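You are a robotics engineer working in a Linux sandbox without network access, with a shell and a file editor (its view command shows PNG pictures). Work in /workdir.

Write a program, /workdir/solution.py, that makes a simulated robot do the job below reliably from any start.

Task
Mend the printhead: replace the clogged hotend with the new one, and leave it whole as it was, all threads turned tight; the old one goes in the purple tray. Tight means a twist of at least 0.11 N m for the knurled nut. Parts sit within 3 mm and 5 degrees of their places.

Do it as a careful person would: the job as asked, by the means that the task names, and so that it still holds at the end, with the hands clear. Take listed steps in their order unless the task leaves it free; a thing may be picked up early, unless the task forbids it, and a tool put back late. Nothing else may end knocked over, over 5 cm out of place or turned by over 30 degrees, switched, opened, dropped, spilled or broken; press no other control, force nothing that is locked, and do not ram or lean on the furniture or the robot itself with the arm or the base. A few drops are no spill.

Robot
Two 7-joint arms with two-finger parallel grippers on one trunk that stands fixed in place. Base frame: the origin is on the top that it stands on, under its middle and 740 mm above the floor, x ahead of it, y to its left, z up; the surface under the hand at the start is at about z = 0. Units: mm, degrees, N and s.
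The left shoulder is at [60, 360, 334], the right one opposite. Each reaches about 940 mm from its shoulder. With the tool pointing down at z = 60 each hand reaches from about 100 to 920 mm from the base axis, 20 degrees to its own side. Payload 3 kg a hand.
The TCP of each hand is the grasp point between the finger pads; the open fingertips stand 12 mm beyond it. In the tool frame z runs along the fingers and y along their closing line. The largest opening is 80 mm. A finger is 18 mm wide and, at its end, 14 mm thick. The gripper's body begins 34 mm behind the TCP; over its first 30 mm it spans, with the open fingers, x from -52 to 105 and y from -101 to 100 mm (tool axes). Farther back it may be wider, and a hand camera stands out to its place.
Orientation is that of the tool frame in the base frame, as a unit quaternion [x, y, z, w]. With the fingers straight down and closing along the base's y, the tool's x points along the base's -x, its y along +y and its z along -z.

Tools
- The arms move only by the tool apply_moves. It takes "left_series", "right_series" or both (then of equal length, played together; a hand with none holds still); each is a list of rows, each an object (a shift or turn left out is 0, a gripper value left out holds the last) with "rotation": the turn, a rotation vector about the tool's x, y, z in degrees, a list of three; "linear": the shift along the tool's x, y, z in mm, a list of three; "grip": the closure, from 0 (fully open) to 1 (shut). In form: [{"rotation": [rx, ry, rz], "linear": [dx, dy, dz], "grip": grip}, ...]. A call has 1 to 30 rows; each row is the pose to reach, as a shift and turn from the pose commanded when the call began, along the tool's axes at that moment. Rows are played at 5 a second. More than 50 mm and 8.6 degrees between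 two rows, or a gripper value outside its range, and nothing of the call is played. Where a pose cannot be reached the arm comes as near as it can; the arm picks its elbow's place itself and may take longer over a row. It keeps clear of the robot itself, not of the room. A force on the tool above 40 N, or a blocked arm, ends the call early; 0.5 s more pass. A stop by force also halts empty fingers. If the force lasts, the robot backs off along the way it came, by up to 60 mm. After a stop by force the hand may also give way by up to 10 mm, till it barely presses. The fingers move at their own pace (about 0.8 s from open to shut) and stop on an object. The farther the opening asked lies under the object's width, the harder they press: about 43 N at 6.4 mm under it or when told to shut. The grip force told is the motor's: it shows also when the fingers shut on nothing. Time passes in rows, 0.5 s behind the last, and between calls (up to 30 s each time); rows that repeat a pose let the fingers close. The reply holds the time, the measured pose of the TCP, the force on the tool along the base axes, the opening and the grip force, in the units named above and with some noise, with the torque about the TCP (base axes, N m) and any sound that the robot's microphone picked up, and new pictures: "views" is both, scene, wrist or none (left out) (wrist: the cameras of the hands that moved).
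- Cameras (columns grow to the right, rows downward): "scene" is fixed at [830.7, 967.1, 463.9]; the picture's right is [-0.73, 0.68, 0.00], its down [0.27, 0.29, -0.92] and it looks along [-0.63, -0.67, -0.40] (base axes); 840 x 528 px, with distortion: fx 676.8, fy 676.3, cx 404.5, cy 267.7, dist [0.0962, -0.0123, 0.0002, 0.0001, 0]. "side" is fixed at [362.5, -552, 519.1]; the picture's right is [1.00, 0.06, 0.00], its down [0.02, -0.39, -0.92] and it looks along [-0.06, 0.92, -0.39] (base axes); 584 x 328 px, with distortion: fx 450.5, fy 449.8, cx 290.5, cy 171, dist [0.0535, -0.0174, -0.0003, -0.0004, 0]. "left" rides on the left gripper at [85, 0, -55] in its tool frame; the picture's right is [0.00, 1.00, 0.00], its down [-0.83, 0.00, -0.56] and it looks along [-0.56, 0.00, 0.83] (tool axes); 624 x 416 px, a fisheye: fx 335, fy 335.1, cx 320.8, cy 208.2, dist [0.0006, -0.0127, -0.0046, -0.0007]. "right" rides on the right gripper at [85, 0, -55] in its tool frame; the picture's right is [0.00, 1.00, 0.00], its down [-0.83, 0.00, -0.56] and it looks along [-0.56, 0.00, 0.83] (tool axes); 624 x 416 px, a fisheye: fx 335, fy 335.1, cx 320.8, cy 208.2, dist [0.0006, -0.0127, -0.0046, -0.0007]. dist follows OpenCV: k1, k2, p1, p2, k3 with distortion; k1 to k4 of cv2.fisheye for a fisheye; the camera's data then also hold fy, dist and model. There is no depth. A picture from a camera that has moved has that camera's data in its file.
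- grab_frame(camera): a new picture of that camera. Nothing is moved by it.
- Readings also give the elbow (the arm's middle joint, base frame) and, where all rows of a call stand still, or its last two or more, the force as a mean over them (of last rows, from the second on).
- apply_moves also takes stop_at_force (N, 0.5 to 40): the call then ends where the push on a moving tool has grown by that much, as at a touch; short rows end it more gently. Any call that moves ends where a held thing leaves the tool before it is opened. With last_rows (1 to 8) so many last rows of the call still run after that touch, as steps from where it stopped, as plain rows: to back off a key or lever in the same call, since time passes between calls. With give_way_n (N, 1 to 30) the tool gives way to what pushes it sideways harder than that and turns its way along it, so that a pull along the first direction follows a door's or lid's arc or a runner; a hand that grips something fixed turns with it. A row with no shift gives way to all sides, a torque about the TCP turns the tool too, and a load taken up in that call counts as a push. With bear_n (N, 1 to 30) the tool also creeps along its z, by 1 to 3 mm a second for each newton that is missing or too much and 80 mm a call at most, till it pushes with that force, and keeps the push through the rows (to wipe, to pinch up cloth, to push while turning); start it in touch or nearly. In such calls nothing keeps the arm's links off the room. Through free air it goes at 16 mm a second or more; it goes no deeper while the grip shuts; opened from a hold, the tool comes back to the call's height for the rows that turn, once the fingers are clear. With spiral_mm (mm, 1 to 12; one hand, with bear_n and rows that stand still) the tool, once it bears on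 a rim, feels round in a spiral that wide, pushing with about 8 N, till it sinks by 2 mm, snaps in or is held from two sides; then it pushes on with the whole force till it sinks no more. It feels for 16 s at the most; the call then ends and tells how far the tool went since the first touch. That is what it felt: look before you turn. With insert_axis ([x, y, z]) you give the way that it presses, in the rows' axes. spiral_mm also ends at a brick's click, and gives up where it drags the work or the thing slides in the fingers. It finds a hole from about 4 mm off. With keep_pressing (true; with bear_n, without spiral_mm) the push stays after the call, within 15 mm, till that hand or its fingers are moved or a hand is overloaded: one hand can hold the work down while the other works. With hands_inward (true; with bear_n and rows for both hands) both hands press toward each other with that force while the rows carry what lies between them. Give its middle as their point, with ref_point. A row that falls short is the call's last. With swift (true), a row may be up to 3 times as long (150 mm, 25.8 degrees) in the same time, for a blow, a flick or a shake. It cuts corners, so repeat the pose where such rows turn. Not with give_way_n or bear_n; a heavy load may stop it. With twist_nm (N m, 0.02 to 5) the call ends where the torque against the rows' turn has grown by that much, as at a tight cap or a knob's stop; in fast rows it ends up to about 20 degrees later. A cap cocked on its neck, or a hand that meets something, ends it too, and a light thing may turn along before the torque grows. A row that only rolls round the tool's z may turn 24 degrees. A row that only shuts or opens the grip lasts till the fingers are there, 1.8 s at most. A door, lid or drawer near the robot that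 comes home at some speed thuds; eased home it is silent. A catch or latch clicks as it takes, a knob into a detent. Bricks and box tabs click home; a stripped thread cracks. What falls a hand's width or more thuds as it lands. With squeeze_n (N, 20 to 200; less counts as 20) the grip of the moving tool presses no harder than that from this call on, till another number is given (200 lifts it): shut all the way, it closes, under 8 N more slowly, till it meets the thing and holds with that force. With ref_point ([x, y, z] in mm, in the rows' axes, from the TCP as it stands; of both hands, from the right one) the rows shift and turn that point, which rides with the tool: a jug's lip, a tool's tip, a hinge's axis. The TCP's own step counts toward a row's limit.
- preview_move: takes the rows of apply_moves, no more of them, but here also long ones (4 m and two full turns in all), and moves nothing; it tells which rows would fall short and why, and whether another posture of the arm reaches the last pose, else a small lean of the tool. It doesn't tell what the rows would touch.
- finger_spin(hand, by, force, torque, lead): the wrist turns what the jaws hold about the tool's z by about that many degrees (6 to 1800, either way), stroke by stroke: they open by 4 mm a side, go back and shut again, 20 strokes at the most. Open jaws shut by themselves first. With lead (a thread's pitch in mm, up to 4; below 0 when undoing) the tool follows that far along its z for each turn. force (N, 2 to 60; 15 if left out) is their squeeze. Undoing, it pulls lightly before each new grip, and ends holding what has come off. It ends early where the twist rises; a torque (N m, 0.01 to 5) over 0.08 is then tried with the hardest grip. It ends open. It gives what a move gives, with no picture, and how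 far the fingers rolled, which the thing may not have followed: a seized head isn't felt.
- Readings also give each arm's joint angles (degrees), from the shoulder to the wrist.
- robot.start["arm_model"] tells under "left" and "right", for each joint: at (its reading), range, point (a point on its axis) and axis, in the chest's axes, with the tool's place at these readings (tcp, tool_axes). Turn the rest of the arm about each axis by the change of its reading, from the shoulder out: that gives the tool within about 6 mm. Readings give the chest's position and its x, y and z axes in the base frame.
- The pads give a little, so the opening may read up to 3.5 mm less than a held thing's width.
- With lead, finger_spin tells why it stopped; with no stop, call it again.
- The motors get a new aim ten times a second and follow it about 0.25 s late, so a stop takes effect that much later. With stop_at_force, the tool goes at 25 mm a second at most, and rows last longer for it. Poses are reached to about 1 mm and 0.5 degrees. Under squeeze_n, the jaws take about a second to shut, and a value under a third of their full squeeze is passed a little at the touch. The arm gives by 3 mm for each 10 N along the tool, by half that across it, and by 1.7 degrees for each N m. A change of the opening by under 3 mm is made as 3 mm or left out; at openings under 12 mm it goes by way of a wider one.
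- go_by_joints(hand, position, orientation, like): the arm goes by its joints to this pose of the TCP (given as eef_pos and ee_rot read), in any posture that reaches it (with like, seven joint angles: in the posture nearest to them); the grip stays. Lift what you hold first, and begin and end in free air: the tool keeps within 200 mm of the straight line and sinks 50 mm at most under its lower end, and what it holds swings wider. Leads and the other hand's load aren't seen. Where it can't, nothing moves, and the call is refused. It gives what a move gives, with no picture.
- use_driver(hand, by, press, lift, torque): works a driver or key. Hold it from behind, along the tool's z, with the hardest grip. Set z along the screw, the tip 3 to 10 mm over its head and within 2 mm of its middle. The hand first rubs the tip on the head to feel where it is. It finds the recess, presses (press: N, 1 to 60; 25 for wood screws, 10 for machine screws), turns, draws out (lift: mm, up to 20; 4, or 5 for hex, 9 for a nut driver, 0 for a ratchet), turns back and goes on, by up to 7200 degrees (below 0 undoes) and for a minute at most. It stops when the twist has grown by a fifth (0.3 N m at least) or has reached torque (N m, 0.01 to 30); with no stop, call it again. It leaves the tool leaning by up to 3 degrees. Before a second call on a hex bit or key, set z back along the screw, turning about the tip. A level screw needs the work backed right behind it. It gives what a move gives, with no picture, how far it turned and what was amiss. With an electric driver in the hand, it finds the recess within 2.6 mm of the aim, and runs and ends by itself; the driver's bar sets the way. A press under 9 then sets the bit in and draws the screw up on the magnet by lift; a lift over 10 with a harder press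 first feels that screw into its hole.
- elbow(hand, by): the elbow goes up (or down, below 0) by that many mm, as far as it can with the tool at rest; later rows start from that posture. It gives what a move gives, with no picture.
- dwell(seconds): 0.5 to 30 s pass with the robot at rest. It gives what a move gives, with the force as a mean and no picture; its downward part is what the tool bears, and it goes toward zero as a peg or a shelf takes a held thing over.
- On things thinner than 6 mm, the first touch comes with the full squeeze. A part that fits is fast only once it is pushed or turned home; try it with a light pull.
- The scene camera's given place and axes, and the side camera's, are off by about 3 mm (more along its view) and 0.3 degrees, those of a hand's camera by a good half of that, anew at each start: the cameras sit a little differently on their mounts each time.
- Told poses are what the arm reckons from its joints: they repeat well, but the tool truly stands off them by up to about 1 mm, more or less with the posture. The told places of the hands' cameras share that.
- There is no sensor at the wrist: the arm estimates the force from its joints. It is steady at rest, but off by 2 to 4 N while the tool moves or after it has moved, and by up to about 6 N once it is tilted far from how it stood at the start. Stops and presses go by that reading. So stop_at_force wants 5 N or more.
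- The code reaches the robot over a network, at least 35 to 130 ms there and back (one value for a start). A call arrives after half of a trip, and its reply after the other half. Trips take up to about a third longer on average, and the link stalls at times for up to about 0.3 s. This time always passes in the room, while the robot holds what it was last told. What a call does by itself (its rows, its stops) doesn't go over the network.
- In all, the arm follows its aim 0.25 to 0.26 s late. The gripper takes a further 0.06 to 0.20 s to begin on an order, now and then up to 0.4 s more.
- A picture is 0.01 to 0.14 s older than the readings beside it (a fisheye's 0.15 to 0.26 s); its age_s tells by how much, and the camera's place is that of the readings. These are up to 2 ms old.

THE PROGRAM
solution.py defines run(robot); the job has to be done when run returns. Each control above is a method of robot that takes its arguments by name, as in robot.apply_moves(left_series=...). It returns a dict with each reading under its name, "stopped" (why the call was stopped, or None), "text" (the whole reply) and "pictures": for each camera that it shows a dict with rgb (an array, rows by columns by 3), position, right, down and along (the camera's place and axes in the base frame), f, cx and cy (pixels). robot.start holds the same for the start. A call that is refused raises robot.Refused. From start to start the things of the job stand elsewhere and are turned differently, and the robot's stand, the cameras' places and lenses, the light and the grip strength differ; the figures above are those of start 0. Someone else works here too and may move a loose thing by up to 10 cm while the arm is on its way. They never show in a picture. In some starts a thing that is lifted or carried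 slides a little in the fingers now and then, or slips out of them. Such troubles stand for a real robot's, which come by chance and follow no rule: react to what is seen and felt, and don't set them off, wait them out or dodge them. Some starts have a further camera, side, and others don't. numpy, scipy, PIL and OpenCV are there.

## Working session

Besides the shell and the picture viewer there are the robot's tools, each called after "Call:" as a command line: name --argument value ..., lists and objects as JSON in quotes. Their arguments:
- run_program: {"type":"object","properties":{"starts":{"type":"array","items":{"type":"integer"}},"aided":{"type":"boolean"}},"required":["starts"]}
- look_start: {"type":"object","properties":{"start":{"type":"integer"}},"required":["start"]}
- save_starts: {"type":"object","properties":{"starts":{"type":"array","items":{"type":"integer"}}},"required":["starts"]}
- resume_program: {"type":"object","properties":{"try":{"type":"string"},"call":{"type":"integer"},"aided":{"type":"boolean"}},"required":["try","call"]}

Start 0 reads:
clock: 0.0
left_eef_pos: [416.6, 527.6, 304.7]
left_ee_rot: [0.001, 1.0, 0.001, 0.001]
left_contact_force: [-0.1, 0.1, -0.3]
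left_moment: [-0.01, 0.0, 0.0]
left_grip_width: 80.0
left_grip_force: 0.1
left_joint angles: [-25.9, -25.3, 0.8, 148.8, 0.3, 56.3, -25.5]
left_elbow: [6.0, 333.1, 655.1]
right_eef_pos: [555.3, 69.6, 276.9]
right_ee_rot: [0.0, 1.0, 0.0, 0.0]
right_contact_force: [0.3, 0.2, 0.1]
right_moment: [-0.02, 0.02, 0.0]
right_grip_width: 80.0
right_grip_force: 0.0
right_joint angles: [37.4, 21.4, 4.1, 97.7, -1.7, 61.0, 42.0]
right_elbow: [209.0, -238.9, 598.0]
chest position: [-0.0, -0.1, 334.2]
chest axes: [[1.0, -0.0002, 0.0], [0.0002, 1.0, 0.0], [0.0, 0.0, 1.0]]
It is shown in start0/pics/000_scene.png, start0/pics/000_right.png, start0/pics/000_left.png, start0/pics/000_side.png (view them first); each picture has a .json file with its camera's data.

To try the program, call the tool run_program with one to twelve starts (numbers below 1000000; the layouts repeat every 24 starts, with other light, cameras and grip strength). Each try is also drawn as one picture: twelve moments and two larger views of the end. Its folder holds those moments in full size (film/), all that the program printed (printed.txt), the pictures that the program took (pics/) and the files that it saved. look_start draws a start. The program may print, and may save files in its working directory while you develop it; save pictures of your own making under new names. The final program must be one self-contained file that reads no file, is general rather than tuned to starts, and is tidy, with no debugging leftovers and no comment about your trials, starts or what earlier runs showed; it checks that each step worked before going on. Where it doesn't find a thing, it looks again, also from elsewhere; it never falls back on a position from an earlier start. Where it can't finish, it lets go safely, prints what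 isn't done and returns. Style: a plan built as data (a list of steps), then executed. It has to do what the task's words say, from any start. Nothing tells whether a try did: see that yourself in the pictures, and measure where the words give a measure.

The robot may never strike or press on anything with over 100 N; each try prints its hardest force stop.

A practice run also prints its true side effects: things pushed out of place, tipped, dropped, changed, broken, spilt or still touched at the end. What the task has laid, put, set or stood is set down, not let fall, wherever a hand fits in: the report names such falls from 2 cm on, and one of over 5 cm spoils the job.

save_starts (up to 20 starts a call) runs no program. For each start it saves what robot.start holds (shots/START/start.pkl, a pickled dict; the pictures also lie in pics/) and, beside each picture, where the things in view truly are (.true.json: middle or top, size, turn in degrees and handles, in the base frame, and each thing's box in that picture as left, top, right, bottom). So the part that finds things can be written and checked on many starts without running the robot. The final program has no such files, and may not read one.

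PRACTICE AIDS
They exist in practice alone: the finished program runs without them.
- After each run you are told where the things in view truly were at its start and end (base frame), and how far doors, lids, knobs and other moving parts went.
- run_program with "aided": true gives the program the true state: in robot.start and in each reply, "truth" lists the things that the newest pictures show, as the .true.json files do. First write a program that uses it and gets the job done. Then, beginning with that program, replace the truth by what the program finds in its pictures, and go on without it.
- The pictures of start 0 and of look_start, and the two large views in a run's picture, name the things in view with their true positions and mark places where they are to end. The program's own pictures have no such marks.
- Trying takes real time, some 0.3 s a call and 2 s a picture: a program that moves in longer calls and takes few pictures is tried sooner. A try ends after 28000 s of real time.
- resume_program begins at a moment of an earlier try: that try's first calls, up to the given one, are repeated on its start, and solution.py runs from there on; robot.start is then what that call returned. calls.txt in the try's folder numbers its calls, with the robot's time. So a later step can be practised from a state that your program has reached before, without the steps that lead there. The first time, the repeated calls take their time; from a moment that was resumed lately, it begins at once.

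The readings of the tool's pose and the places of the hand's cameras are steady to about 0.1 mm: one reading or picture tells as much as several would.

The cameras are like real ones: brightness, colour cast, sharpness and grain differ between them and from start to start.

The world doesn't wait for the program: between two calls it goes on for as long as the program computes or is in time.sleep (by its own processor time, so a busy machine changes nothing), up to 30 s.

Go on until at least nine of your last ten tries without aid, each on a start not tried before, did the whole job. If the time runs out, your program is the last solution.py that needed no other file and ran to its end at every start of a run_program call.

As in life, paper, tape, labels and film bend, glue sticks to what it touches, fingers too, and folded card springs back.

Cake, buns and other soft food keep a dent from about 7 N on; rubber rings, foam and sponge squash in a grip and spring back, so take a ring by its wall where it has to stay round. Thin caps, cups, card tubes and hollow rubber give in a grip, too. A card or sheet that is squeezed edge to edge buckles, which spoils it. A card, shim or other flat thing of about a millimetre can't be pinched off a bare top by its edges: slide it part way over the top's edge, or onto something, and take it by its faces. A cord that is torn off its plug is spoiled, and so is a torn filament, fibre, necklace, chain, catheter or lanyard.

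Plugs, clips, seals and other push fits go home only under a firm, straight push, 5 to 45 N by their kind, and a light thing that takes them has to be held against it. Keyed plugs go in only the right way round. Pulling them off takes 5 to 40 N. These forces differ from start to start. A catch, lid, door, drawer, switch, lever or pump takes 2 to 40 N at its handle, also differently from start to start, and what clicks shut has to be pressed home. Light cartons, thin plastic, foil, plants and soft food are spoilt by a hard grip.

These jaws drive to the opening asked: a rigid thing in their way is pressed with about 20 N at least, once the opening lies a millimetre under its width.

```bash
cd /workdir; ls -laR . | head -50; cat start0/pics/*.json; nproc; free -g; python3 -V
```

```text
.:
total 16
drwxr-xr-x  4 agent agent 4096 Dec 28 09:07 .
drwxr-xr-x 22 root  root  4096 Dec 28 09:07 ..
drwxr-xr-x  2 agent agent 4096 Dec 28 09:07 pics
drwxr-xr-x  3 agent agent 4096 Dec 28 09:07 start0

./pics:
total 8
drwxr-xr-x 2 agent agent 4096 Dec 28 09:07 .
drwxr-xr-x 4 agent agent 4096 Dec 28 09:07 ..

./start0:
total 12
drwxr-xr-x 3 agent agent 4096 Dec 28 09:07 .
drwxr-xr-x 4 agent agent 4096 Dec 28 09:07 ..
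drwxr-xr-x 2 agent agent 4096 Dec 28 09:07 pics

./start0/pics:
total 1668
drwxr-xr-x 2 agent agent   4096 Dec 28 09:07 .
drwxr-xr-x 3 agent agent   4096 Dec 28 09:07 ..
-rw-r--r-- 1 agent agent    268 Jan  1  1970 000_left.json
-rw-r--r-- 1 agent agent 398134 Jan  1  1970 000_left.png
-rw-r--r-- 1 agent agent    271 Jan  1  1970 000_right.json
-rw-r--r-- 1 agent agent 360109 Jan  1  1970 000_right.png
-rw-r--r-- 1 agent agent    271 Jan  1  1970 000_scene.json
-rw-r--r-- 1 agent agent 615845 Jan  1  1970 000_scene.png
-rw-r--r-- 1 agent agent    275 Jan  1  1970 000_side.json
-rw-r--r-- 1 agent agent 303067 Jan  1  1970 000_side.png
{"position": [330.3, 526.6, 359.8], "right": [0.0004, 1.0, 0.0007], "down": [0.826, -0.0007, 0.5637], "along": [0.5637, 0.0004, -0.826], "f": 335.0, "cx": 320.8, "cy": 208.2, "fy": 335.1, "dist": [0.0006, -0.0127, -0.0046, -0.0007], "model": "fisheye", "age_s": 0.184}{"position": [469.3, 69.3, 331.9], "right": [-0.0011, 1.0, -0.0011], "down": [0.8268, 0.0016, 0.5626], "along": [0.5626, -0.0003, -0.8268], "f": 335.0, "cx": 320.8, "cy": 208.2, "fy": 335.1, "dist": [0.0006, -0.0127, -0.0046, -0.0007], "model": "fisheye", "age_s": 0.208}{"position": [830.7, 967.1, 463.9], "right": [-0.732, 0.6814, 0.0], "down": [0.2709, 0.291, -0.9176], "along": [-0.6252, -0.6716, -0.3975], "f": 676.8, "cx": 404.5, "cy": 267.7, "fy": 676.3, "dist": [0.0962, -0.0123, 0.0002, 0.0001, 0], "model": "radial", "age_s": 0.081}{"position": [362.5, -552.0, 519.1], "right": [0.9982, 0.0599, 0.0], "down": [0.0234, -0.3904, -0.9203], "along": [-0.0551, 0.9187, -0.3911], "f": 450.5, "cx": 290.5, "cy": 171.0, "fy": 449.8, "dist": [0.0535, -0.0174, -0.0003, -0.0004, 0], "model": "radial", "age_s": 0.087}2
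               total        used        free      shared  buff/cache   available
Mem:               3           0           3           0           0           3
Swap:              0           0           0
Python 3.13.15
```

View /workdir/start0/pics/000_scene.png

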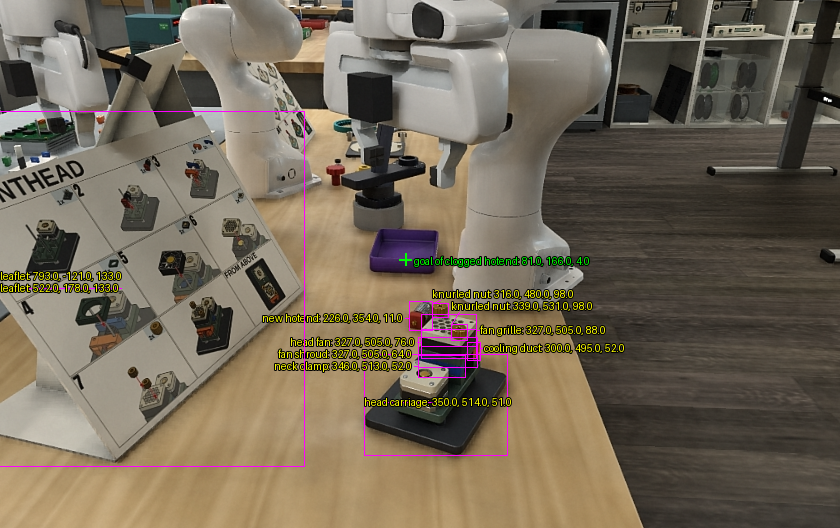

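View /workdir/start0/pics/000_right.png

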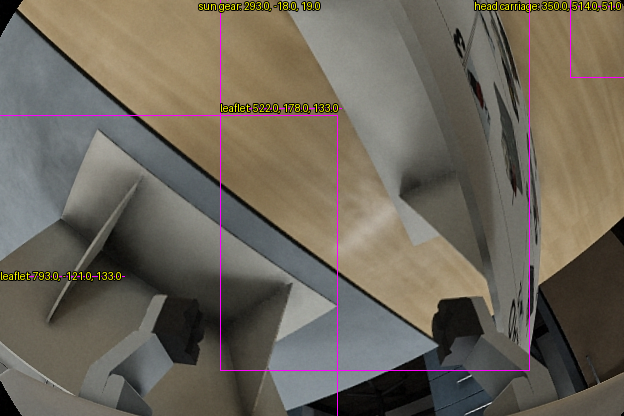

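View /workdir/start0/pics/000_left.png

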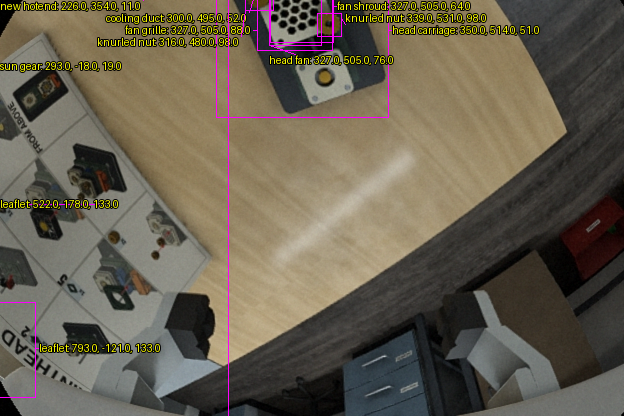

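View /workdir/start0/pics/000_side.png

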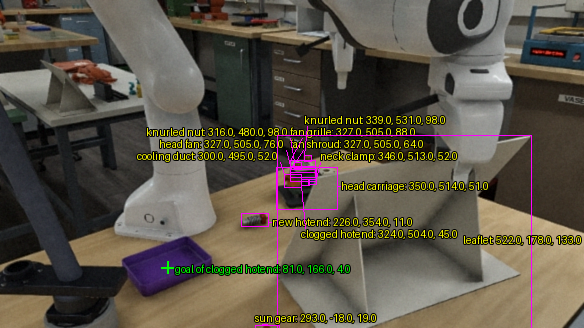

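Call:
save_starts --starts '[0,1,2,3,4,5,6,7,8,9,10,11]'

```text
shots/0: start.pkl, pics/000_scene.true.json, pics/000_right.true.json, pics/000_left.true.json, pics/000_side.true.json
shots/1: start.pkl, pics/000_scene.true.json, pics/000_right.true.json, pics/000_left.true.json, pics/000_side.true.json
shots/2: start.pkl, pics/000_scene.true.json, pics/000_right.true.json, pics/000_left.true.json, pics/000_side.true.json
shots/3: start.pkl, pics/000_scene.true.json, pics/000_right.true.json, pics/000_left.true.json, pics/000_side.true.json
shots/4: start.pkl, pics/000_scene.true.json, pics/000_right.true.json, pics/000_left.true.json, pics/000_side.true.json
shots/5: start.pkl, pics/000_scene.true.json, pics/000_right.true.json, pics/000_left.true.json, pics/000_side.true.json
shots/6: start.pkl, pics/000_scene.true.json, pics/000_right.true.json, pics/000_left.true.json, pics/000_side.true.json
shots/7: start.pkl, pics/000_scene.true.json, pics/000_right.true.json, pics/000_left.true.json, pics/000_side.true.json
shots/8: start.pkl, pics/000_scene.true.json, pics/000_right.true.json, pics/000_left.true.json, pics/000_side.true.json
shots/9: start.pkl, pics/000_scene.true.json, pics/000_right.true.json, pics/000_left.true.json, pics/000_side.true.json
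shots/10: start.pkl, pics/000_scene.true.json, pics/000_right.true.json, pics/000_left.true.json, pics/000_side.true.json
shots/11: start.pkl, pics/000_scene.true.json, pics/000_right.true.json, pics/000_left.true.json, pics/000_side.true.json
```

Call:
save_starts --starts '[12,13,14,15,16,17,18,19,20,21,22,23]'

```text
shots/12: start.pkl, pics/000_scene.true.json, pics/000_right.true.json, pics/000_left.true.json, pics/000_side.true.json
shots/13: start.pkl, pics/000_scene.true.json, pics/000_right.true.json, pics/000_left.true.json, pics/000_side.true.json
shots/14: start.pkl, pics/000_scene.true.json, pics/000_right.true.json, pics/000_left.true.json, pics/000_side.true.json
shots/15: start.pkl, pics/000_scene.true.json, pics/000_right.true.json, pics/000_left.true.json, pics/000_side.true.json
shots/16: start.pkl, pics/000_scene.true.json, pics/000_right.true.json, pics/000_left.true.json, pics/000_side.true.json
shots/17: start.pkl, pics/000_scene.true.json, pics/000_right.true.json, pics/000_left.true.json, pics/000_side.true.json
shots/18: start.pkl, pics/000_scene.true.json, pics/000_right.true.json, pics/000_left.true.json, pics/000_side.true.json
shots/19: start.pkl, pics/000_scene.true.json, pics/000_right.true.json, pics/000_left.true.json, pics/000_side.true.json
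shots/20: start.pkl, pics/000_scene.true.json, pics/000_right.true.json, pics/000_left.true.json, pics/000_side.true.json
shots/21: start.pkl, pics/000_scene.true.json, pics/000_right.true.json, pics/000_left.true.json, pics/000_side.true.json
shots/22: start.pkl, pics/000_scene.true.json, pics/000_right.true.json, pics/000_left.true.json, pics/000_side.true.json
shots/23: start.pkl, pics/000_scene.true.json, pics/000_right.true.json, pics/000_left.true.json, pics/000_side.true.json
```

```bash
cd /workdir; ls -R shots/0; cat shots/0/pics/000_scene.true.json; echo; python3 -c "
import pickle
s=pickle.load(open('shots/0/start.pkl','rb'))
for k,v in s.items():
    if k=='pictures':
        for c,p in v.items(): print(c,{a:(b.shape if a=='rgb' else b) for a,b in p.items()})
    else: print(k,repr(v))
"; pip list 2>/dev/null
```

```text
shots/0:
pics
start.pkl

shots/0/pics:
000_left.json
000_left.png
000_left.true.json
000_right.json
000_right.png
000_right.true.json
000_scene.json
000_scene.png
000_scene.true.json
000_side.json
000_side.png
000_side.true.json
{"time_s": 0.0, "things": [{"name": "head carriage", "centre": [350.0, 514.0, 51.0], "size": [116.0, 156.0, 101.0], "yaw": -69.0, "tilt": 0, "foot_top_z": [0.0, 101.0], "box": [364, 354, 507, 455]}, {"name": "new hotend", "centre": [226.0, 354.0, 11.0], "size": [22.0, 63.0, 22.0], "yaw": 117.0, "tilt": 0, "foot_top_z": [0.0, 22.0], "box": [409, 301, 432, 330]}, {"name": "neck clamp", "centre": [346.0, 513.0, 52.0], "size": [52.0, 12.0, 14.0], "yaw": -69.0, "tilt": 0, "foot_top_z": [45.0, 59.0], "box": [418, 355, 465, 377]}, {"name": "cooling duct", "centre": [300.0, 495.0, 52.0], "size": [52.0, 30.0, 14.0], "yaw": -69.0, "tilt": 0, "foot_top_z": [45.0, 59.0], "box": [467, 342, 480, 360]}, {"name": "fan shroud", "centre":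 [327.0, 505.0, 64.0], "size": [53.0, 53.0, 10.0], "yaw": -69.0, "tilt": 0, "foot_top_z": [59.0, 69.0], "box": [418, 337, 477, 367]}, {"name": "head fan", "centre": [327.0, 505.0, 76.0], "size": [50.0, 50.0, 15.0], "yaw": -69.0, "tilt": 0, "foot_top_z": [69.0, 84.0], "box": [421, 329, 476, 358]}, {"name": "fan grille", "centre": [327.0, 505.0, 88.0], "size": [50.0, 50.0, 8.0], "yaw": -69.0, "tilt": 0, "foot_top_z": [84.0, 92.0], "box": [421, 314, 476, 346]}, {"name": "knurled nut", "centre": [339.0, 531.0, 98.0], "size": [18.0, 18.0, 12.0], "yaw": -69.0, "tilt": 0, "foot_top_z": [92.0, 104.0], "box": [451, 324, 467, 340]}, {"name": "knurled nut", "centre": [316.0, 480.0, 98.0], "size": [18.0, 18.0, 12.0], "yaw": -69.0, "tilt": 0, "foot_top_z": [92.0, 104.0], "box": [432, 303, 448, 317]}, {"name": "clogged hotend", "centre": [324.0, 504.0, 45.0], "size": [22.0, 63.0, 22.0], "yaw": -69.0, "tilt": 0, "foot_top_z": [34.0, 56.0]}, {"name": "purple tray", "top": [81.0, 166.0, 4.0], "size": [134.0, 104.0], "yaw": -138.0}, {"name": "leaflet", "centre": [522.0, 178.0, 133.0], "size": [420.0, 193.0, 265.0], "yaw": -151.0, "tilt": 0, "foot_top_z": [0.0, 265.0], "box": [-39, 111, 304, 466]}, {"name": "leaflet", "centre": [793.0, -121.0, 133.0], "size": [420.0, 193.0, 265.0], "yaw": 45.0, "tilt": 0, "foot_top_z": [0.0, 265.0], "box": [-36, 251, -3, 319]}, {"name": "sun gear", "centre": [293.0, -18.0, 19.0], "size": [35.0, 34.0, 38.0], "yaw": -140.0, "tilt": 0, "foot_top_z": [0.0, 38.0]}]}
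stopped None
text 'clock: 0.0\nleft_eef_pos: [416.6, 527.6, 304.7]\nleft_ee_rot: [0.001, 1.0, 0.001, 0.001]\nleft_contact_force: [-0.1, 0.1, -0.3]\nleft_moment: [-0.01, 0.0, 0.0]\nleft_grip_width: 80.0\nleft_grip_force: 0.1\nleft_joint angles: [-25.9, -25.3, 0.8, 148.8, 0.3, 56.3, -25.5]\nleft_elbow: [6.0, 333.1, 655.1]\nright_eef_pos: [555.3, 69.6, 276.9]\nright_ee_rot: [0.0, 1.0, 0.0, 0.0]\nright_contact_force: [0.3, 0.2, 0.1]\nright_moment: [-0.02, 0.02, 0.0]\nright_grip_width: 80.0\nright_grip_force: 0.0\nright_joint angles: [37.4, 21.4, 4.1, 97.7, -1.7, 61.0, 42.0]\nright_elbow: [209.0, -238.9, 598.0]\nchest position: [-0.0, -0.1, 334.2]\nchest axes: [[1.0, -0.0002, 0.0], [0.0002, 1.0, 0.0], [0.0, 0.0, 1.0]]'
clock 0.0
left_eef_pos [416.6, 527.6, 304.7]
left_ee_rot [0.001, 1.0, 0.001, 0.001]
left_contact_force [-0.1, 0.1, -0.3]
left_moment [-0.01, 0.0, 0.0]
left_grip_width 80.0
left_grip_force 0.1
left_joint angles [-25.9, -25.3, 0.8, 148.8, 0.3, 56.3, -25.5]
left_elbow [6.0, 333.1, 655.1]
right_eef_pos [555.3, 69.6, 276.9]
right_ee_rot [0.0, 1.0, 0.0, 0.0]
right_contact_force [0.3, 0.2, 0.1]
right_moment [-0.02, 0.02, 0.0]
right_grip_width 80.0
right_grip_force 0.0
right_joint angles [37.4, 21.4, 4.1, 97.7, -1.7, 61.0, 42.0]
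right_elbow [209.0, -238.9, 598.0]
chest position [-0.0, -0.1, 334.2]
chest axes [[1.0, -0.0002, 0.0], [0.0002, 1.0, 0.0], [0.0, 0.0, 1.0]]
scene {'position': array([830.7, 967.1, 463.9]), 'right': array([-0.732 ,  0.6814,  0.    ]), 'down': array([ 0.2709,  0.291 , -0.9176]), 'along': array([-0.6252, -0.6716, -0.3975]), 'f': 676.8, 'cx': 404.5, 'cy': 267.7, 'fy': 676.3, 'dist': array([ 0.0962, -0.0123,  0.0002,  0.0001,  0.    ]), 'model': 'radial', 'age_s': 0.081, 'rgb': (528, 840, 3)}
right {'position': array([469.3,  69.3, 331.9]), 'right': array([-0.0011,  1.    , -0.0011]), 'down': array([0.8268, 0.0016, 0.5626]), 'along': array([ 5.626e-01, -3.000e-04, -8.268e-01]), 'f': 335.0, 'cx': 320.8, 'cy': 208.2, 'fy': 335.1, 'dist': array([ 0.0006, -0.0127, -0.0046, -0.0007]), 'model': 'fisheye', 'age_s': 0.208, 'rgb': (416, 624, 3)}
left {'position': array([330.3, 526.6, 359.8]), 'right': array([4.e-04, 1.e+00, 7.e-04]), 'down': array([ 8.260e-01, -7.000e-04,  5.637e-01]), 'along': array([ 5.637e-01,  4.000e-04, -8.260e-01]), 'f': 335.0, 'cx': 320.8, 'cy': 208.2, 'fy': 335.1, 'dist': array([ 0.0006, -0.0127, -0.0046, -0.0007]), 'model': 'fisheye', 'age_s': 0.184, 'rgb': (416, 624, 3)}
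side {'position': array([ 362.5, -552. ,  519.1]), 'right': array([0.9982, 0.0599, 0.    ]), 'down': array([ 0.0234, -0.3904, -0.9203]), 'along': array([-0.0551,  0.9187, -0.3911]), 'f': 450.5, 'cx': 290.5, 'cy': 171.0, 'fy': 449.8, 'dist': array([ 0.0535, -0.0174, -0.0003, -0.0004,  0.    ]), 'model': 'radial', 'age_s': 0.087, 'rgb': (328, 584, 3)}
arm_model {'left': {'at': [-25.95, -25.26, 0.75, 148.81, 0.35, 56.34, -25.51], 'range': [[-164.0, 164.0], [-99.0, 99.0], [-164.0, 164.0], [6.0, 174.0], [-164.0, 164.0], [-33.0, 179.0], [-209.0, 119.0]], 'point': [[60.0, 360.0, 0.0], [60.0, 360.0, 0.0], [-61.3, 301.0, 285.8], [6.3, 332.7, 321.0], [336.6, 489.5, 177.5], [336.6, 489.5, 177.5], [416.2, 527.4, 70.7]], 'axis': [[0.0, 0.0, -1.0], [-0.4376, 0.8992, 0.0], [0.3838, 0.1867, -0.9044], [-0.4269, 0.9043, 0.0056], [-0.7523, -0.3585, 0.5527], [-0.4299, 0.9029, 0.0005], [-0.0015, -0.0013, 1.0]], 'slides': [False, False, False, False, False, False, False], 'tcp': [416.3, 527.6, -29.3], 'tool_axes': [[-1.0, 0.0009, -0.0015], [0.0009, 1.0, 0.0013], [0.0015, 0.0013, -1.0]]}, 'right': {'at': [37.37, 21.41, 4.09, 97.69, -1.74, 60.96, 41.99], 'range': [[-164.0, 164.0], [-99.0, 99.0], [-164.0, 164.0], [6.0, 174.0], [-164.0, 164.0], [-33.0, 179.0], [-209.0, 119.0]], 'point': [[60.0, -360.0, 0.0], [60.0, -360.0, 0.0], [151.7, -290.0, 294.2], [209.0, -238.8, 264.2], [489.8, 10.8, 149.9], [489.8, 10.8, 149.9], [555.3, 69.7, 42.9]], 'axis': [[0.0, 0.0, 1.0], [-0.6069, 0.7948, 0.0], [0.2901, 0.2215, 0.931], [-0.6582, 0.7524, 0.026], [0.6497, 0.5851, -0.4853], [-0.6694, 0.7429, -0.0005], [0.0005, -0.0003, -1.0]], 'slides': [False, False, False, False, False, False, False], 'tcp': [555.3, 69.7, -57.1], 'tool_axes': [[-1.0, -0.0005, -0.0005], [-0.0005, 1.0, -0.0003], [0.0005, -0.0003, -1.0]]}}
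```

```bash
cd /workdir; python3 -c "
import json,pickle,glob
for s in range(24):
    st=pickle.load(open(f'shots/{s}/start.pkl','rb'))
    things={}
    for f in sorted(glob.glob(f'shots/{s}/pics/*.true.json')):
        for t in json.load(open(f))['things']:
            things[(t['name'],tuple(t.get('centre',t.get('top'))))]=t
    print('=====',s,list(st['pictures']),'L',st['left_eef_pos'],'R',st['right_eef_pos'],'scene',st['pictures']['scene']['position'], 'sh',st['arm_model']['left']['point'][0],st['chest position'])
    for k,t in things.items():
        if k[0] in('head fan','fan shroud','knurled nut','neck clamp','cooling duct','fan grille'): continue
        print('   ',k,t['size'],t['yaw'],t.get('tilt'))
"; python3 -c "import numpy,scipy,cv2,PIL;print(numpy.__version__,scipy.__version__,cv2.__version__,PIL.__version__)"; python3 -c "import matplotlib"; python3 -c "import mujoco"; which gcc
```

```text
===== 0 ['scene', 'right', 'left', 'side'] L [416.6, 527.6, 304.7] R [555.3, 69.6, 276.9] scene [830.7 967.1 463.9] sh [60.0, 360.0, 0.0] [-0.0, -0.1, 334.2]
    ('head carriage', (350.0, 514.0, 51.0)) [116.0, 156.0, 101.0] -69.0 0
    ('new hotend', (226.0, 354.0, 11.0)) [22.0, 63.0, 22.0] 117.0 0
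    ('clogged hotend', (324.0, 504.0, 45.0)) [22.0, 63.0, 22.0] -69.0 0
    ('purple tray', (81.0, 166.0, 4.0)) [134.0, 104.0] -138.0 None
    ('leaflet', (522.0, 178.0, 133.0)) [420.0, 193.0, 265.0] -151.0 0
    ('leaflet', (793.0, -121.0, 133.0)) [420.0, 193.0, 265.0] 45.0 0
    ('sun gear', (293.0, -18.0, 19.0)) [35.0, 34.0, 38.0] -140.0 0
===== 1 ['scene', 'right', 'left', 'side'] L [615.6, 60.5, 262.4] R [459.4, -380.8, 284.5] scene [ 108.3 1000.4  368.4] sh [60.0, 360.0, 0.0] [-0.1, -0.0, 334.0]
    ('head carriage', (565.0, -240.0, 51.0)) [116.0, 156.0, 101.0] 113.0 0
    ('new hotend', (436.0, -85.0, 11.0)) [22.0, 63.0, 22.0] -92.0 0
    ('clogged hotend', (591.0, -230.0, 45.0)) [22.0, 63.0, 22.0] 113.0 0
    ('purple tray', (336.0, 39.0, 4.0)) [134.0, 104.0] -146.0 None
    ('leaflet', (365.0, -383.0, 133.0)) [420.0, 193.0, 265.0] 131.0 0
    ('purple tray', (336.0, 39.0, 14.0)) [140.0, 110.0, 28.0] -146.0 0
===== 2 ['scene', 'right', 'left', 'side'] L [368.1, 543.0, 315.5] R [484.5, 23.5, 326.8] scene [ 119.1 1099.5  405.4] sh [60.0, 360.0, 0.0] [-0.1, 0.2, 334.0]
    ('head carriage', (242.0, 286.0, 51.0)) [116.0, 156.0, 101.0] -143.0 0
    ('new hotend', (48.0, 181.0, 11.0)) [22.0, 63.0, 22.0] -16.0 0
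    ('clogged hotend', (226.0, 308.0, 45.0)) [22.0, 63.0, 22.0] -143.0 0
    ('purple tray', (190.0, 25.0, 4.0)) [134.0, 104.0] -93.0 None
    ('leaflet', (509.0, 417.0, 133.0)) [420.0, 193.0, 265.0] -101.0 0
    ('sun gear', (470.0, 45.0, 19.0)) [35.0, 34.0, 38.0] -95.0 0
    ('purple tray', (190.0, 25.0, 14.0)) [140.0, 110.0, 28.0] -93.0 0
===== 3 ['scene', 'right', 'left', 'side'] L [314.5, 433.1, 364.6] R [519.1, 4.6, 260.8] scene [ 906.8 1334.2  533.6] sh [60.0, 360.0, 0.0] [0.1, 0.1, 333.8]
    ('head carriage', (311.0, 512.0, 51.0)) [116.0, 156.0, 101.0] -107.0 0
    ('new hotend', (341.0, 315.0, 11.0)) [22.0, 63.0, 22.0] 131.0 0
    ('clogged hotend', (284.0, 520.0, 45.0)) [22.0, 63.0, 22.0] -107.0 0
    ('purple tray', (81.0, 166.0, 4.0)) [134.0, 104.0] -138.0 None
    ('leaflet', (533.0, 275.0, 133.0)) [420.0, 193.0, 265.0] -142.0 0
    ('sun gear', (293.0, -18.0, 19.0)) [35.0, 34.0, 38.0] -140.0 0
    ('leaflet', (793.0, -121.0, 133.0)) [420.0, 193.0, 265.0] 45.0 0
===== 4 ['scene', 'right', 'left', 'side'] L [483.3, -30.7, 329.0] R [381.4, -557.1, 319.1] scene [367.1 558.7 334.3] sh [60.0, 360.0, 0.0] [-0.1, -0.2, 334.1]
    ('head carriage', (551.0, -374.0, 51.0)) [116.0, 156.0, 101.0] 118.0 0
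    ('new hotend', (669.0, -227.0, 11.0)) [22.0, 63.0, 22.0] -63.0 0
    ('clogged hotend', (576.0, -361.0, 45.0)) [22.0, 63.0, 22.0] 118.0 0
    ('purple tray', (378.0, -81.0, 4.0)) [134.0, 104.0] 132.0 None
    ('leaflet', (360.0, -526.0, 133.0)) [420.0, 193.0, 265.0] 142.0 0
    ('purple tray', (378.0, -81.0, 14.0)) [140.0, 110.0, 28.0] 132.0 0
    ('sun gear', (195.0, -293.0, 19.0)) [35.0, 34.0, 38.0] 131.0 0
===== 5 ['scene', 'right', 'left', 'side'] L [604.4, 82.7, 259.2] R [420.9, -377.7, 368.7] scene [1582.4 -309.7  483.5] sh [60.0, 360.0, 0.0] [0.1, 0.0, 334.1]
    ('head carriage', (468.0, -165.0, 51.0)) [116.0, 156.0, 101.0] -162.0 0
    ('new hotend', (379.0, 40.0, 11.0)) [22.0, 63.0, 22.0] 178.0 0
    ('clogged hotend', (460.0, -139.0, 45.0)) [22.0, 63.0, 22.0] -162.0 0
    ('purple tray', (237.0, -11.0, 4.0)) [134.0, 104.0] 132.0 None
    ('leaflet', (368.0, -399.0, 133.0)) [420.0, 193.0, 265.0] 138.0 0
===== 6 ['scene', 'right', 'left', 'side'] L [363.2, 506.2, 324.2] R [605.7, 58.1, 359.9] scene [ 741.5 1310.   465.5] sh [60.0, 360.0, 0.0] [-0.1, -0.1, 334.2]
    ('head carriage', (290.0, 275.0, 51.0)) [116.0, 156.0, 101.0] -139.0 0
    ('new hotend', (225.0, 431.0, 11.0)) [22.0, 63.0, 22.0] -44.0 0
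    ('clogged hotend', (272.0, 296.0, 45.0)) [22.0, 63.0, 22.0] -139.0 0
    ('purple tray', (81.0, 166.0, 4.0)) [134.0, 104.0] -138.0 None
    ('leaflet', (533.0, 142.0, 133.0)) [420.0, 193.0, 265.0] -143.0 0
    ('leaflet', (793.0, -121.0, 133.0)) [420.0, 193.0, 265.0] 45.0 0
===== 7 ['scene', 'right', 'left', 'side'] L [440.3, 528.7, 368.5] R [578.0, 108.3, 319.5] scene [1014.3  660.2  408.7] sh [60.0, 360.0, 0.0] [-0.0, -0.1, 334.0]
    ('head carriage', (377.0, 428.0, 51.0)) [116.0, 156.0, 101.0] -149.0 0
    ('new hotend', (181.0, 377.0, 11.0)) [22.0, 63.0, 22.0] 46.0 0
    ('clogged hotend', (363.0, 452.0, 45.0)) [22.0, 63.0, 22.0] -149.0 0
    ('purple tray', (81.0, 166.0, 4.0)) [134.0, 104.0] -138.0 None
    ('leaflet', (528.0, 164.0, 133.0)) [420.0, 193.0, 265.0] -142.0 0
    ('leaflet', (793.0, -121.0, 133.0)) [420.0, 193.0, 265.0] 45.0 0
    ('sun gear', (293.0, -18.0, 19.0)) [35.0, 34.0, 38.0] -140.0 0
===== 8 ['scene', 'right', 'left', 'side'] L [542.6, -71.3, 278.4] R [430.6, -515.7, 264.9] scene [ 1335.1 -1052.1   548.3] sh [60.0, 360.0, 0.0] [-0.1, 0.0, 334.0]
    ('head carriage', (634.0, -348.0, 51.0)) [116.0, 156.0, 101.0] 119.0 0
    ('new hotend', (574.0, -146.0, 11.0)) [22.0, 63.0, 22.0] -131.0 0
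    ('clogged hotend', (658.0, -335.0, 45.0)) [22.0, 63.0, 22.0] 119.0 0
    ('purple tray', (482.0, -23.0, 4.0)) [134.0, 104.0] 130.0 None
    ('leaflet', (385.0, -492.0, 133.0)) [420.0, 193.0, 265.0] 117.0 0
    ('purple tray', (482.0, -23.0, 14.0)) [140.0, 110.0, 28.0] 130.0 0
    ('sun gear', (195.0, -293.0, 19.0)) [35.0, 34.0, 38.0] 131.0 0
===== 9 ['scene', 'right', 'left', 'side'] L [556.4, 3.3, 258.9] R [489.4, -460.7, 268.8] scene [451.3 658.  335.4] sh [60.0, 360.0, 0.0] [0.1, -0.1, 334.0]
    ('head carriage', (520.0, -214.0, 51.0)) [116.0, 156.0, 101.0] 113.0 0
    ('new hotend', (403.0, 97.0, 11.0)) [22.0, 63.0, 22.0] 89.0 0
    ('clogged hotend', (545.0, -203.0, 45.0)) [22.0, 63.0, 22.0] 113.0 0
    ('purple tray', (339.0, -54.0, 4.0)) [134.0, 104.0] 135.0 None
    ('leaflet', (350.0, -363.0, 133.0)) [420.0, 193.0, 265.0] 137.0 0
    ('purple tray', (339.0, -54.0, 14.0)) [140.0, 110.0, 28.0] 135.0 0
===== 10 ['scene', 'right', 'left', 'side'] L [542.3, -1.2, 336.3] R [456.9, -416.8, 295.2] scene [1396.6 -234.7  333.6] sh [60.0, 360.0, 0.0] [0.0, 0.0, 334.0]
    ('head carriage', (689.0, -338.0, 51.0)) [116.0, 156.0, 101.0] -168.0 0
    ('new hotend', (534.0, -244.0, 11.0)) [22.0, 63.0, 22.0] -148.0 0
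    ('clogged hotend', (683.0, -311.0, 45.0)) [22.0, 63.0, 22.0] -168.0 0
    ('purple tray', (463.0, -50.0, 4.0)) [134.0, 104.0] 37.0 None
    ('leaflet', (347.0, -542.0, 133.0)) [420.0, 193.0, 265.0] 144.0 0
    ('purple tray', (463.0, -50.0, 14.0)) [140.0, 110.0, 28.0] 37.0 0
    ('sun gear', (195.0, -293.0, 19.0)) [35.0, 34.0, 38.0] 131.0 0
===== 11 ['scene', 'right', 'left', 'side'] L [357.8, 437.3, 325.7] R [552.1, 90.1, 317.0] scene [1128.  1224.1  403.1] sh [60.0, 360.0, 0.0] [0.0, 0.2, 333.8]
    ('head carriage', (326.0, 530.0, 51.0)) [116.0, 156.0, 101.0] -140.0 0
    ('new hotend', (240.0, 290.0, 11.0)) [22.0, 63.0, 22.0] -102.0 0
    ('clogged hotend', (308.0, 551.0, 45.0)) [22.0, 63.0, 22.0] -140.0 0
    ('purple tray', (81.0, 166.0, 4.0)) [134.0, 104.0] -138.0 None
    ('leaflet', (567.0, 211.0, 133.0)) [420.0, 193.0, 265.0] -151.0 0
    ('leaflet', (793.0, -121.0, 133.0)) [420.0, 193.0, 265.0] 45.0 0
    ('sun gear', (293.0, -18.0, 19.0)) [35.0, 34.0, 38.0] -140.0 0
===== 12 ['scene', 'right', 'left', 'side'] L [351.3, 506.6, 292.5] R [544.7, 74.6, 311.6] scene [653.9 992.9 390.3] sh [60.0, 360.0, 0.0] [-0.1, 0.0, 334.0]
    ('head carriage', (327.0, 393.0, 51.0)) [116.0, 156.0, 101.0] -106.0 0
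    ('new hotend', (177.0, 436.0, 11.0)) [22.0, 63.0, 22.0] -57.0 0
    ('clogged hotend', (301.0, 400.0, 45.0)) [22.0, 63.0, 22.0] -106.0 0
    ('purple tray', (81.0, 166.0, 4.0)) [134.0, 104.0] -138.0 None
    ('leaflet', (541.0, 217.0, 133.0)) [420.0, 193.0, 265.0] -143.0 0
    ('leaflet', (793.0, -121.0, 133.0)) [420.0, 193.0, 265.0] 45.0 0
    ('sun gear', (293.0, -18.0, 19.0)) [35.0, 34.0, 38.0] -140.0 0
===== 13 ['scene', 'right', 'left', 'side'] L [609.2, 141.5, 366.7] R [535.2, -364.8, 342.3] scene [ 608.8 1095.6  582.9] sh [60.0, 360.0, 0.0] [-0.0, -0.1, 334.1]
    ('head carriage', (436.0, -94.0, 51.0)) [116.0, 156.0, 101.0] -159.0 0
    ('new hotend', (339.0, 124.0, 11.0)) [22.0, 63.0, 22.0] -65.0 0
    ('clogged hotend', (426.0, -68.0, 45.0)) [22.0, 63.0, 22.0] -159.0 0
    ('purple tray', (202.0, 25.0, 4.0)) [134.0, 104.0] 132.0 None
    ('leaflet', (356.0, -400.0, 133.0)) [420.0, 193.0, 265.0] 129.0 0
===== 14 ['scene', 'right', 'left', 'side'] L [642.1, -14.1, 271.9] R [429.4, -516.5, 337.7] scene [1203.6 -458.6  368.5] sh [60.0, 360.0, 0.0] [-0.1, -0.3, 334.1]
    ('head carriage', (469.0, -296.0, 51.0)) [116.0, 156.0, 101.0] 143.0 0
    ('new hotend', (325.0, 60.0, 11.0)) [22.0, 63.0, 22.0] -21.0 0
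    ('clogged hotend', (485.0, -274.0, 45.0)) [22.0, 63.0, 22.0] 143.0 0
    ('purple tray', (237.0, -11.0, 4.0)) [134.0, 104.0] 132.0 None
    ('leaflet', (343.0, -509.0, 133.0)) [420.0, 193.0, 265.0] 143.0 0
===== 15 ['scene', 'right', 'left', 'side'] L [480.6, -67.2, 367.7] R [455.8, -493.5, 307.0] scene [1384.4 -477.   418.6] sh [60.0, 360.0, 0.0] [-0.0, 0.2, 333.9]
    ('head carriage', (583.0, -335.0, 51.0)) [116.0, 156.0, 101.0] 163.0 0
    ('new hotend', (633.0, -115.0, 11.0)) [22.0, 63.0, 22.0] -50.0 0
    ('clogged hotend', (591.0, -309.0, 45.0)) [22.0, 63.0, 22.0] 163.0 0
    ('purple tray', (482.0, -32.0, 4.0)) [134.0, 104.0] 33.0 None
    ('leaflet', (384.0, -553.0, 133.0)) [420.0, 193.0, 265.0] 129.0 0
    ('purple tray', (482.0, -32.0, 14.0)) [140.0, 110.0, 28.0] 33.0 0
    ('sun gear', (195.0, -293.0, 19.0)) [35.0, 34.0, 38.0] 131.0 0
===== 16 ['scene', 'right', 'left', 'side'] L [405.8, 468.0, 369.9] R [484.5, 19.8, 364.0] scene [ 207.8 -672.2  389.4] sh [60.0, 360.0, 0.0] [-0.0, -0.1, 334.0]
    ('head carriage', (279.0, 223.0, 51.0)) [116.0, 156.0, 101.0] -90.0 0
    ('new hotend', (83.0, 186.0, 11.0)) [22.0, 63.0, 22.0] 56.0 0
    ('clogged hotend', (252.0, 223.0, 45.0)) [22.0, 63.0, 22.0] -90.0 0
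    ('purple tray', (190.0, -75.0, 4.0)) [134.0, 104.0] -93.0 None
    ('leaflet', (521.0, 209.0, 133.0)) [420.0, 193.0, 265.0] -77.0 0
    ('sun gear', (470.0, -55.0, 19.0)) [35.0, 34.0, 38.0] -95.0 0
===== 17 ['scene', 'right', 'left', 'side'] L [440.2, 507.4, 335.5] R [549.9, 104.1, 334.4] scene [ 389.1 -647.2  435.1] sh [60.0, 360.0, 0.0] [-0.1, 0.1, 333.8]
    ('head carriage', (262.0, 189.0, 51.0)) [116.0, 156.0, 101.0] -64.0 0
    ('new hotend', (86.0, 205.0, 11.0)) [22.0, 63.0, 22.0] 101.0 0
    ('clogged hotend', (238.0, 177.0, 45.0)) [22.0, 63.0, 22.0] -64.0 0
    ('purple tray', (190.0, -75.0, 4.0)) [134.0, 104.0] -93.0 None
    ('leaflet', (514.0, 303.0, 133.0)) [420.0, 193.0, 265.0] -83.0 0
    ('sun gear', (470.0, -55.0, 19.0)) [35.0, 34.0, 38.0] -94.0 0
===== 18 ['scene', 'right', 'left', 'side'] L [408.8, 422.2, 359.0] R [694.6, -360.5, 240.7] scene [1187.1 1351.3  405.5] sh [60.0, 360.0, 0.0] [0.0, -0.1, 334.0]
    ('head carriage', (337.0, 385.0, 51.0)) [116.0, 156.0, 101.0] -171.0 0
    ('new hotend', (230.0, 545.0, 11.0)) [22.0, 63.0, 22.0] 158.0 0
    ('clogged hotend', (333.0, 412.0, 45.0)) [22.0, 63.0, 22.0] -171.0 0
    ('purple tray', (180.0, 255.0, 4.0)) [134.0, 104.0] 152.0 None
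    ('leaflet', (793.0, -121.0, 133.0)) [420.0, 193.0, 265.0] 45.0 0
2.3.5 1.16.1 4.12.0 12.3.0Traceback (most recent call last):
  File "<string>", line 12, in <module>
    print('   ',k,t['size'],t['yaw'],t.get('tilt'))
                  ~^^^^^^^^
KeyError: 'size'
Traceback (most recent call last):
  File "<string>", line 1, in <module>
    import matplotlib
ModuleNotFoundError: No module named 'matplotlib'
which: no gcc in (/usr/local/sbin:/usr/local/bin:/usr/sbin:/usr/bin:/sbin:/bin)
```

```bash
cd /workdir; python3 -c "
import json,pickle,glob
for s in range(18,24):
    st=pickle.load(open(f'shots/{s}/start.pkl','rb'))
    things={}
    for f in sorted(glob.glob(f'shots/{s}/pics/*.true.json')):
        for t in json.load(open(f))['things']:
            things[(t['name'],tuple(t.get('centre',t.get('top',[]))))]=t
    print('=====',s,list(st['pictures']),'L',st['left_eef_pos'],'R',st['right_eef_pos'],'scene',st['pictures']['scene']['position'], 'sh',st['arm_model']['left']['point'][0],st['chest position'])
    for k,t in things.items():
        if k[0] in('head fan','fan shroud','knurled nut','neck clamp','cooling duct','fan grille'): continue
        print('   ',k,t.get('size'),t.get('yaw'),t.get('tilt'), t if 'size' not in t else '')
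"
python3 -c "
from PIL import Image
import pickle
for k in range(4):
    W=Image.new('RGB',(840*2,528*3))
    for i in range(6):
        s=k*6+i
        st=pickle.load(open(f'shots/{s}/start.pkl','rb'))
        im=Image.fromarray(st['pictures']['scene']['rgb']); print(s,{c:p['rgb'].shape for c,p in st['pictures'].items()})
        W.paste(im,((i%2)*840,(i//2)*528))
    W.save(f'/tmp/scene{k}.png')
"
```

```text
===== 18 ['scene', 'right', 'left', 'side'] L [408.8, 422.2, 359.0] R [694.6, -360.5, 240.7] scene [1187.1 1351.3  405.5] sh [60.0, 360.0, 0.0] [0.0, -0.1, 334.0]
    ('head carriage', (337.0, 385.0, 51.0)) [116.0, 156.0, 101.0] -171.0 0 
    ('new hotend', (230.0, 545.0, 11.0)) [22.0, 63.0, 22.0] 158.0 0 
    ('clogged hotend', (333.0, 412.0, 45.0)) [22.0, 63.0, 22.0] -171.0 0 
    ('purple tray', (180.0, 255.0, 4.0)) [134.0, 104.0] 152.0 None 
    ('leaflet', (793.0, -121.0, 133.0)) [420.0, 193.0, 265.0] 45.0 0 
    ('blue mailer left lid wing', (935.0, -408.0, 2.0)) None None None {'name': 'blue mailer left lid wing', 'centre': [935.0, -408.0, 2.0], 'handles': [[909.0, -418.0, 2.0]], 'moves': 'turns', 'axis': [-0.71, 0.71, 0.0], 'pivot': [954.0, -391.0, 2.0], 'now': 0.0, 'shut_open': [90.0, 0.0], 'box': [-21, 234, -3, 251]}
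    ('blue mailer tuck flap', (947.0, -275.0, 2.0)) None None None {'name': 'blue mailer tuck flap', 'centre': [947.0, -275.0, 2.0], 'handles': [[931.0, -259.0, 2.0]], 'moves': 'turns', 'axis': [0.71, 0.71, 0.0], 'pivot': [969.0, -297.0, 2.0], 'now': -0.0, 'shut_open': [90.0, 0.0], 'box': [-18, 245, 29, 297]}
    ('pipe clip', (846.0, -578.0, 8.0)) [54.0, 40.0, 16.0] 33.0 0 
    ('blue mailer lid', (1007.0, -336.0, 2.0)) None None None {'name': 'blue mailer lid', 'centre': [1007.0, -336.0, 2.0], 'moves': 'turns', 'axis': [0.71, 0.71, 0.0], 'pivot': [1046.0, -374.0, 2.0], 'now': -0.0, 'shut_open': [90.0, 0.0], 'box': [-21, 248, 0, 299]}
===== 19 ['scene', 'right', 'left', 'side'] L [463.7, 486.2, 291.6] R [633.7, 51.2, 294.5] scene [ 143.  1122.1  319.8] sh [60.0, 360.0, 0.0] [-0.1, -0.1, 334.2]
    ('head carriage', (321.0, 479.0, 51.0)) [116.0, 156.0, 101.0] -99.0 0 
    ('new hotend', (166.0, 289.0, 11.0)) [22.0, 63.0, 22.0] -72.0 0 
    ('clogged hotend', (294.0, 484.0, 45.0)) [22.0, 63.0, 22.0] -99.0 0 
    ('purple tray', (81.0, 166.0, 4.0)) [134.0, 104.0] -138.0 None 
    ('leaflet', (504.0, 187.0, 133.0)) [420.0, 193.0, 265.0] -117.0 0 
    ('leaflet', (793.0, -121.0, 133.0)) [420.0, 193.0, 265.0] 45.0 0 
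    ('sun gear', (293.0, -18.0, 19.0)) [35.0, 34.0, 38.0] -140.0 0 
===== 20 ['scene', 'right', 'left', 'side'] L [609.4, 86.2, 260.0] R [479.6, -411.9, 352.0] scene [ 670.3 -820.   417.1] sh [60.0, 360.0, 0.0] [-0.0, -0.1, 333.9]
    ('head carriage', (178.0, -92.0, 51.0)) [116.0, 156.0, 101.0] 163.0 0 
    ('new hotend', (263.0, 321.0, 11.0)) [22.0, 63.0, 22.0] 56.0 0 
    ('clogged hotend', (186.0, -65.0, 45.0)) [22.0, 63.0, 22.0] 163.0 0 
    ('purple tray', (147.0, 180.0, 4.0)) [134.0, 104.0] 115.0 None 
===== 21 ['scene', 'right', 'left', 'side'] L [663.7, -7.6, 277.6] R [390.5, -378.9, 315.5] scene [1202.6 -438.1  399.2] sh [60.0, 360.0, 0.0] [-0.0, -0.2, 333.9]
    ('head carriage', (520.0, -200.0, 51.0)) [116.0, 156.0, 101.0] 147.0 0 
    ('new hotend', (396.0, -90.0, 11.0)) [22.0, 63.0, 22.0] -68.0 0 
    ('clogged hotend', (535.0, -177.0, 45.0)) [22.0, 63.0, 22.0] 147.0 0 
    ('purple tray', (237.0, -11.0, 4.0)) [134.0, 104.0] 132.0 None 
    ('leaflet', (384.0, -419.0, 133.0)) [420.0, 193.0, 265.0] 140.0 0 
===== 22 ['scene', 'right', 'left', 'side'] L [656.5, 47.8, 285.0] R [383.9, -375.9, 328.4] scene [1305.4 -595.7  311.7] sh [60.0, 360.0, 0.0] [0.2, -0.1, 334.0]
    ('head carriage', (705.0, -311.0, 51.0)) [116.0, 156.0, 101.0] 144.0 0 
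    ('new hotend', (502.0, -215.0, 11.0)) [22.0, 63.0, 22.0] -164.0 0 
    ('clogged hotend', (721.0, -289.0, 45.0)) [22.0, 63.0, 22.0] 144.0 0 
    ('purple tray', (532.0, -83.0, 4.0)) [134.0, 104.0] -57.0 None 
    ('leaflet', (366.0, -541.0, 133.0)) [420.0, 193.0, 265.0] 145.0 0 
    ('purple tray', (532.0, -83.0, 14.0)) [140.0, 110.0, 28.0] -57.0 0 
    ('sun gear', (195.0, -293.0, 19.0)) [35.0, 34.0, 38.0] 131.0 0 
===== 23 ['scene', 'right', 'left', 'side'] L [638.5, 75.7, 262.9] R [400.5, -456.7, 308.6] scene [264.5 537.3 488.2] sh [60.0, 360.0, 0.0] [-0.1, 0.0, 334.0]
    ('head carriage', (621.0, -269.0, 51.0)) [116.0, 156.0, 101.0] 94.0 0 
    ('new hotend', (409.0, -258.0, 11.0)) [22.0, 63.0, 22.0] -35.0 0 
    ('clogged hotend', (649.0, -268.0, 45.0)) [22.0, 63.0, 22.0] 94.0 0 
    ('purple tray', (378.0, -81.0, 4.0)) [134.0, 104.0] 132.0 None 
    ('leaflet', (404.0, -536.0, 133.0)) [420.0, 193.0, 265.0] 129.0 0 
    ('sun gear', (195.0, -293.0, 19.0)) [35.0, 34.0, 38.0] 131.0 0 
    ('purple tray', (378.0, -81.0, 14.0)) [140.0, 110.0, 28.0] 132.0 0 
0 {'scene': (528, 840, 3), 'right': (416, 624, 3), 'left': (416, 624, 3), 'side': (328, 584, 3)}
1 {'scene': (528, 840, 3), 'right': (416, 624, 3), 'left': (416, 624, 3), 'side': (328, 584, 3)}
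2 {'scene': (528, 840, 3), 'right': (416, 624, 3), 'left': (416, 624, 3), 'side': (328, 584, 3)}
3 {'scene': (528, 840, 3), 'right': (416, 624, 3), 'left': (416, 624, 3), 'side': (328, 584, 3)}
4 {'scene': (528, 840, 3), 'right': (416, 624, 3), 'left': (416, 624, 3), 'side': (328, 584, 3)}
5 {'scene': (528, 840, 3), 'right': (416, 624, 3), 'left': (416, 624, 3), 'side': (328, 584, 3)}
6 {'scene': (528, 840, 3), 'right': (416, 624, 3), 'left': (416, 624, 3), 'side': (328, 584, 3)}
7 {'scene': (528, 840, 3), 'right': (416, 624, 3), 'left': (416, 624, 3), 'side': (328, 584, 3)}
8 {'scene': (528, 840, 3), 'right': (416, 624, 3), 'left': (416, 624, 3), 'side': (328, 584, 3)}
9 {'scene': (528, 840, 3), 'right': (416, 624, 3), 'left': (416, 624, 3), 'side': (328, 584, 3)}
10 {'scene': (528, 840, 3), 'right': (416, 624, 3), 'left': (416, 624, 3), 'side': (328, 584, 3)}
11 {'scene': (528, 840, 3), 'right': (416, 624, 3), 'left': (416, 624, 3), 'side': (328, 584, 3)}
12 {'scene': (528, 840, 3), 'right': (416, 624, 3), 'left': (416, 624, 3), 'side': (328, 584, 3)}
13 {'scene': (528, 840, 3), 'right': (416, 624, 3), 'left': (416, 624, 3), 'side': (328, 584, 3)}
14 {'scene': (528, 840, 3), 'right': (416, 624, 3), 'left': (416, 624, 3), 'side': (328, 584, 3)}
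15 {'scene': (528, 840, 3), 'right': (416, 624, 3), 'left': (416, 624, 3), 'side': (328, 584, 3)}
16 {'scene': (528, 840, 3), 'right': (416, 624, 3), 'left': (416, 624, 3), 'side': (328, 584, 3)}
17 {'scene': (528, 840, 3), 'right': (416, 624, 3), 'left': (416, 624, 3), 'side': (328, 584, 3)}
18 {'scene': (528, 840, 3), 'right': (416, 624, 3), 'left': (416, 624, 3), 'side': (328, 584, 3)}
19 {'scene': (528, 840, 3), 'right': (416, 624, 3), 'left': (416, 624, 3), 'side': (328, 584, 3)}
20 {'scene': (528, 840, 3), 'right': (416, 624, 3), 'left': (416, 624, 3), 'side': (328, 584, 3)}
21 {'scene': (528, 840, 3), 'right': (416, 624, 3), 'left': (416, 624, 3), 'side': (328, 584, 3)}
22 {'scene': (528, 840, 3), 'right': (416, 624, 3), 'left': (416, 624, 3), 'side': (328, 584, 3)}
23 {'scene': (528, 840, 3), 'right': (416, 624, 3), 'left': (416, 624, 3), 'side': (328, 584, 3)}
```

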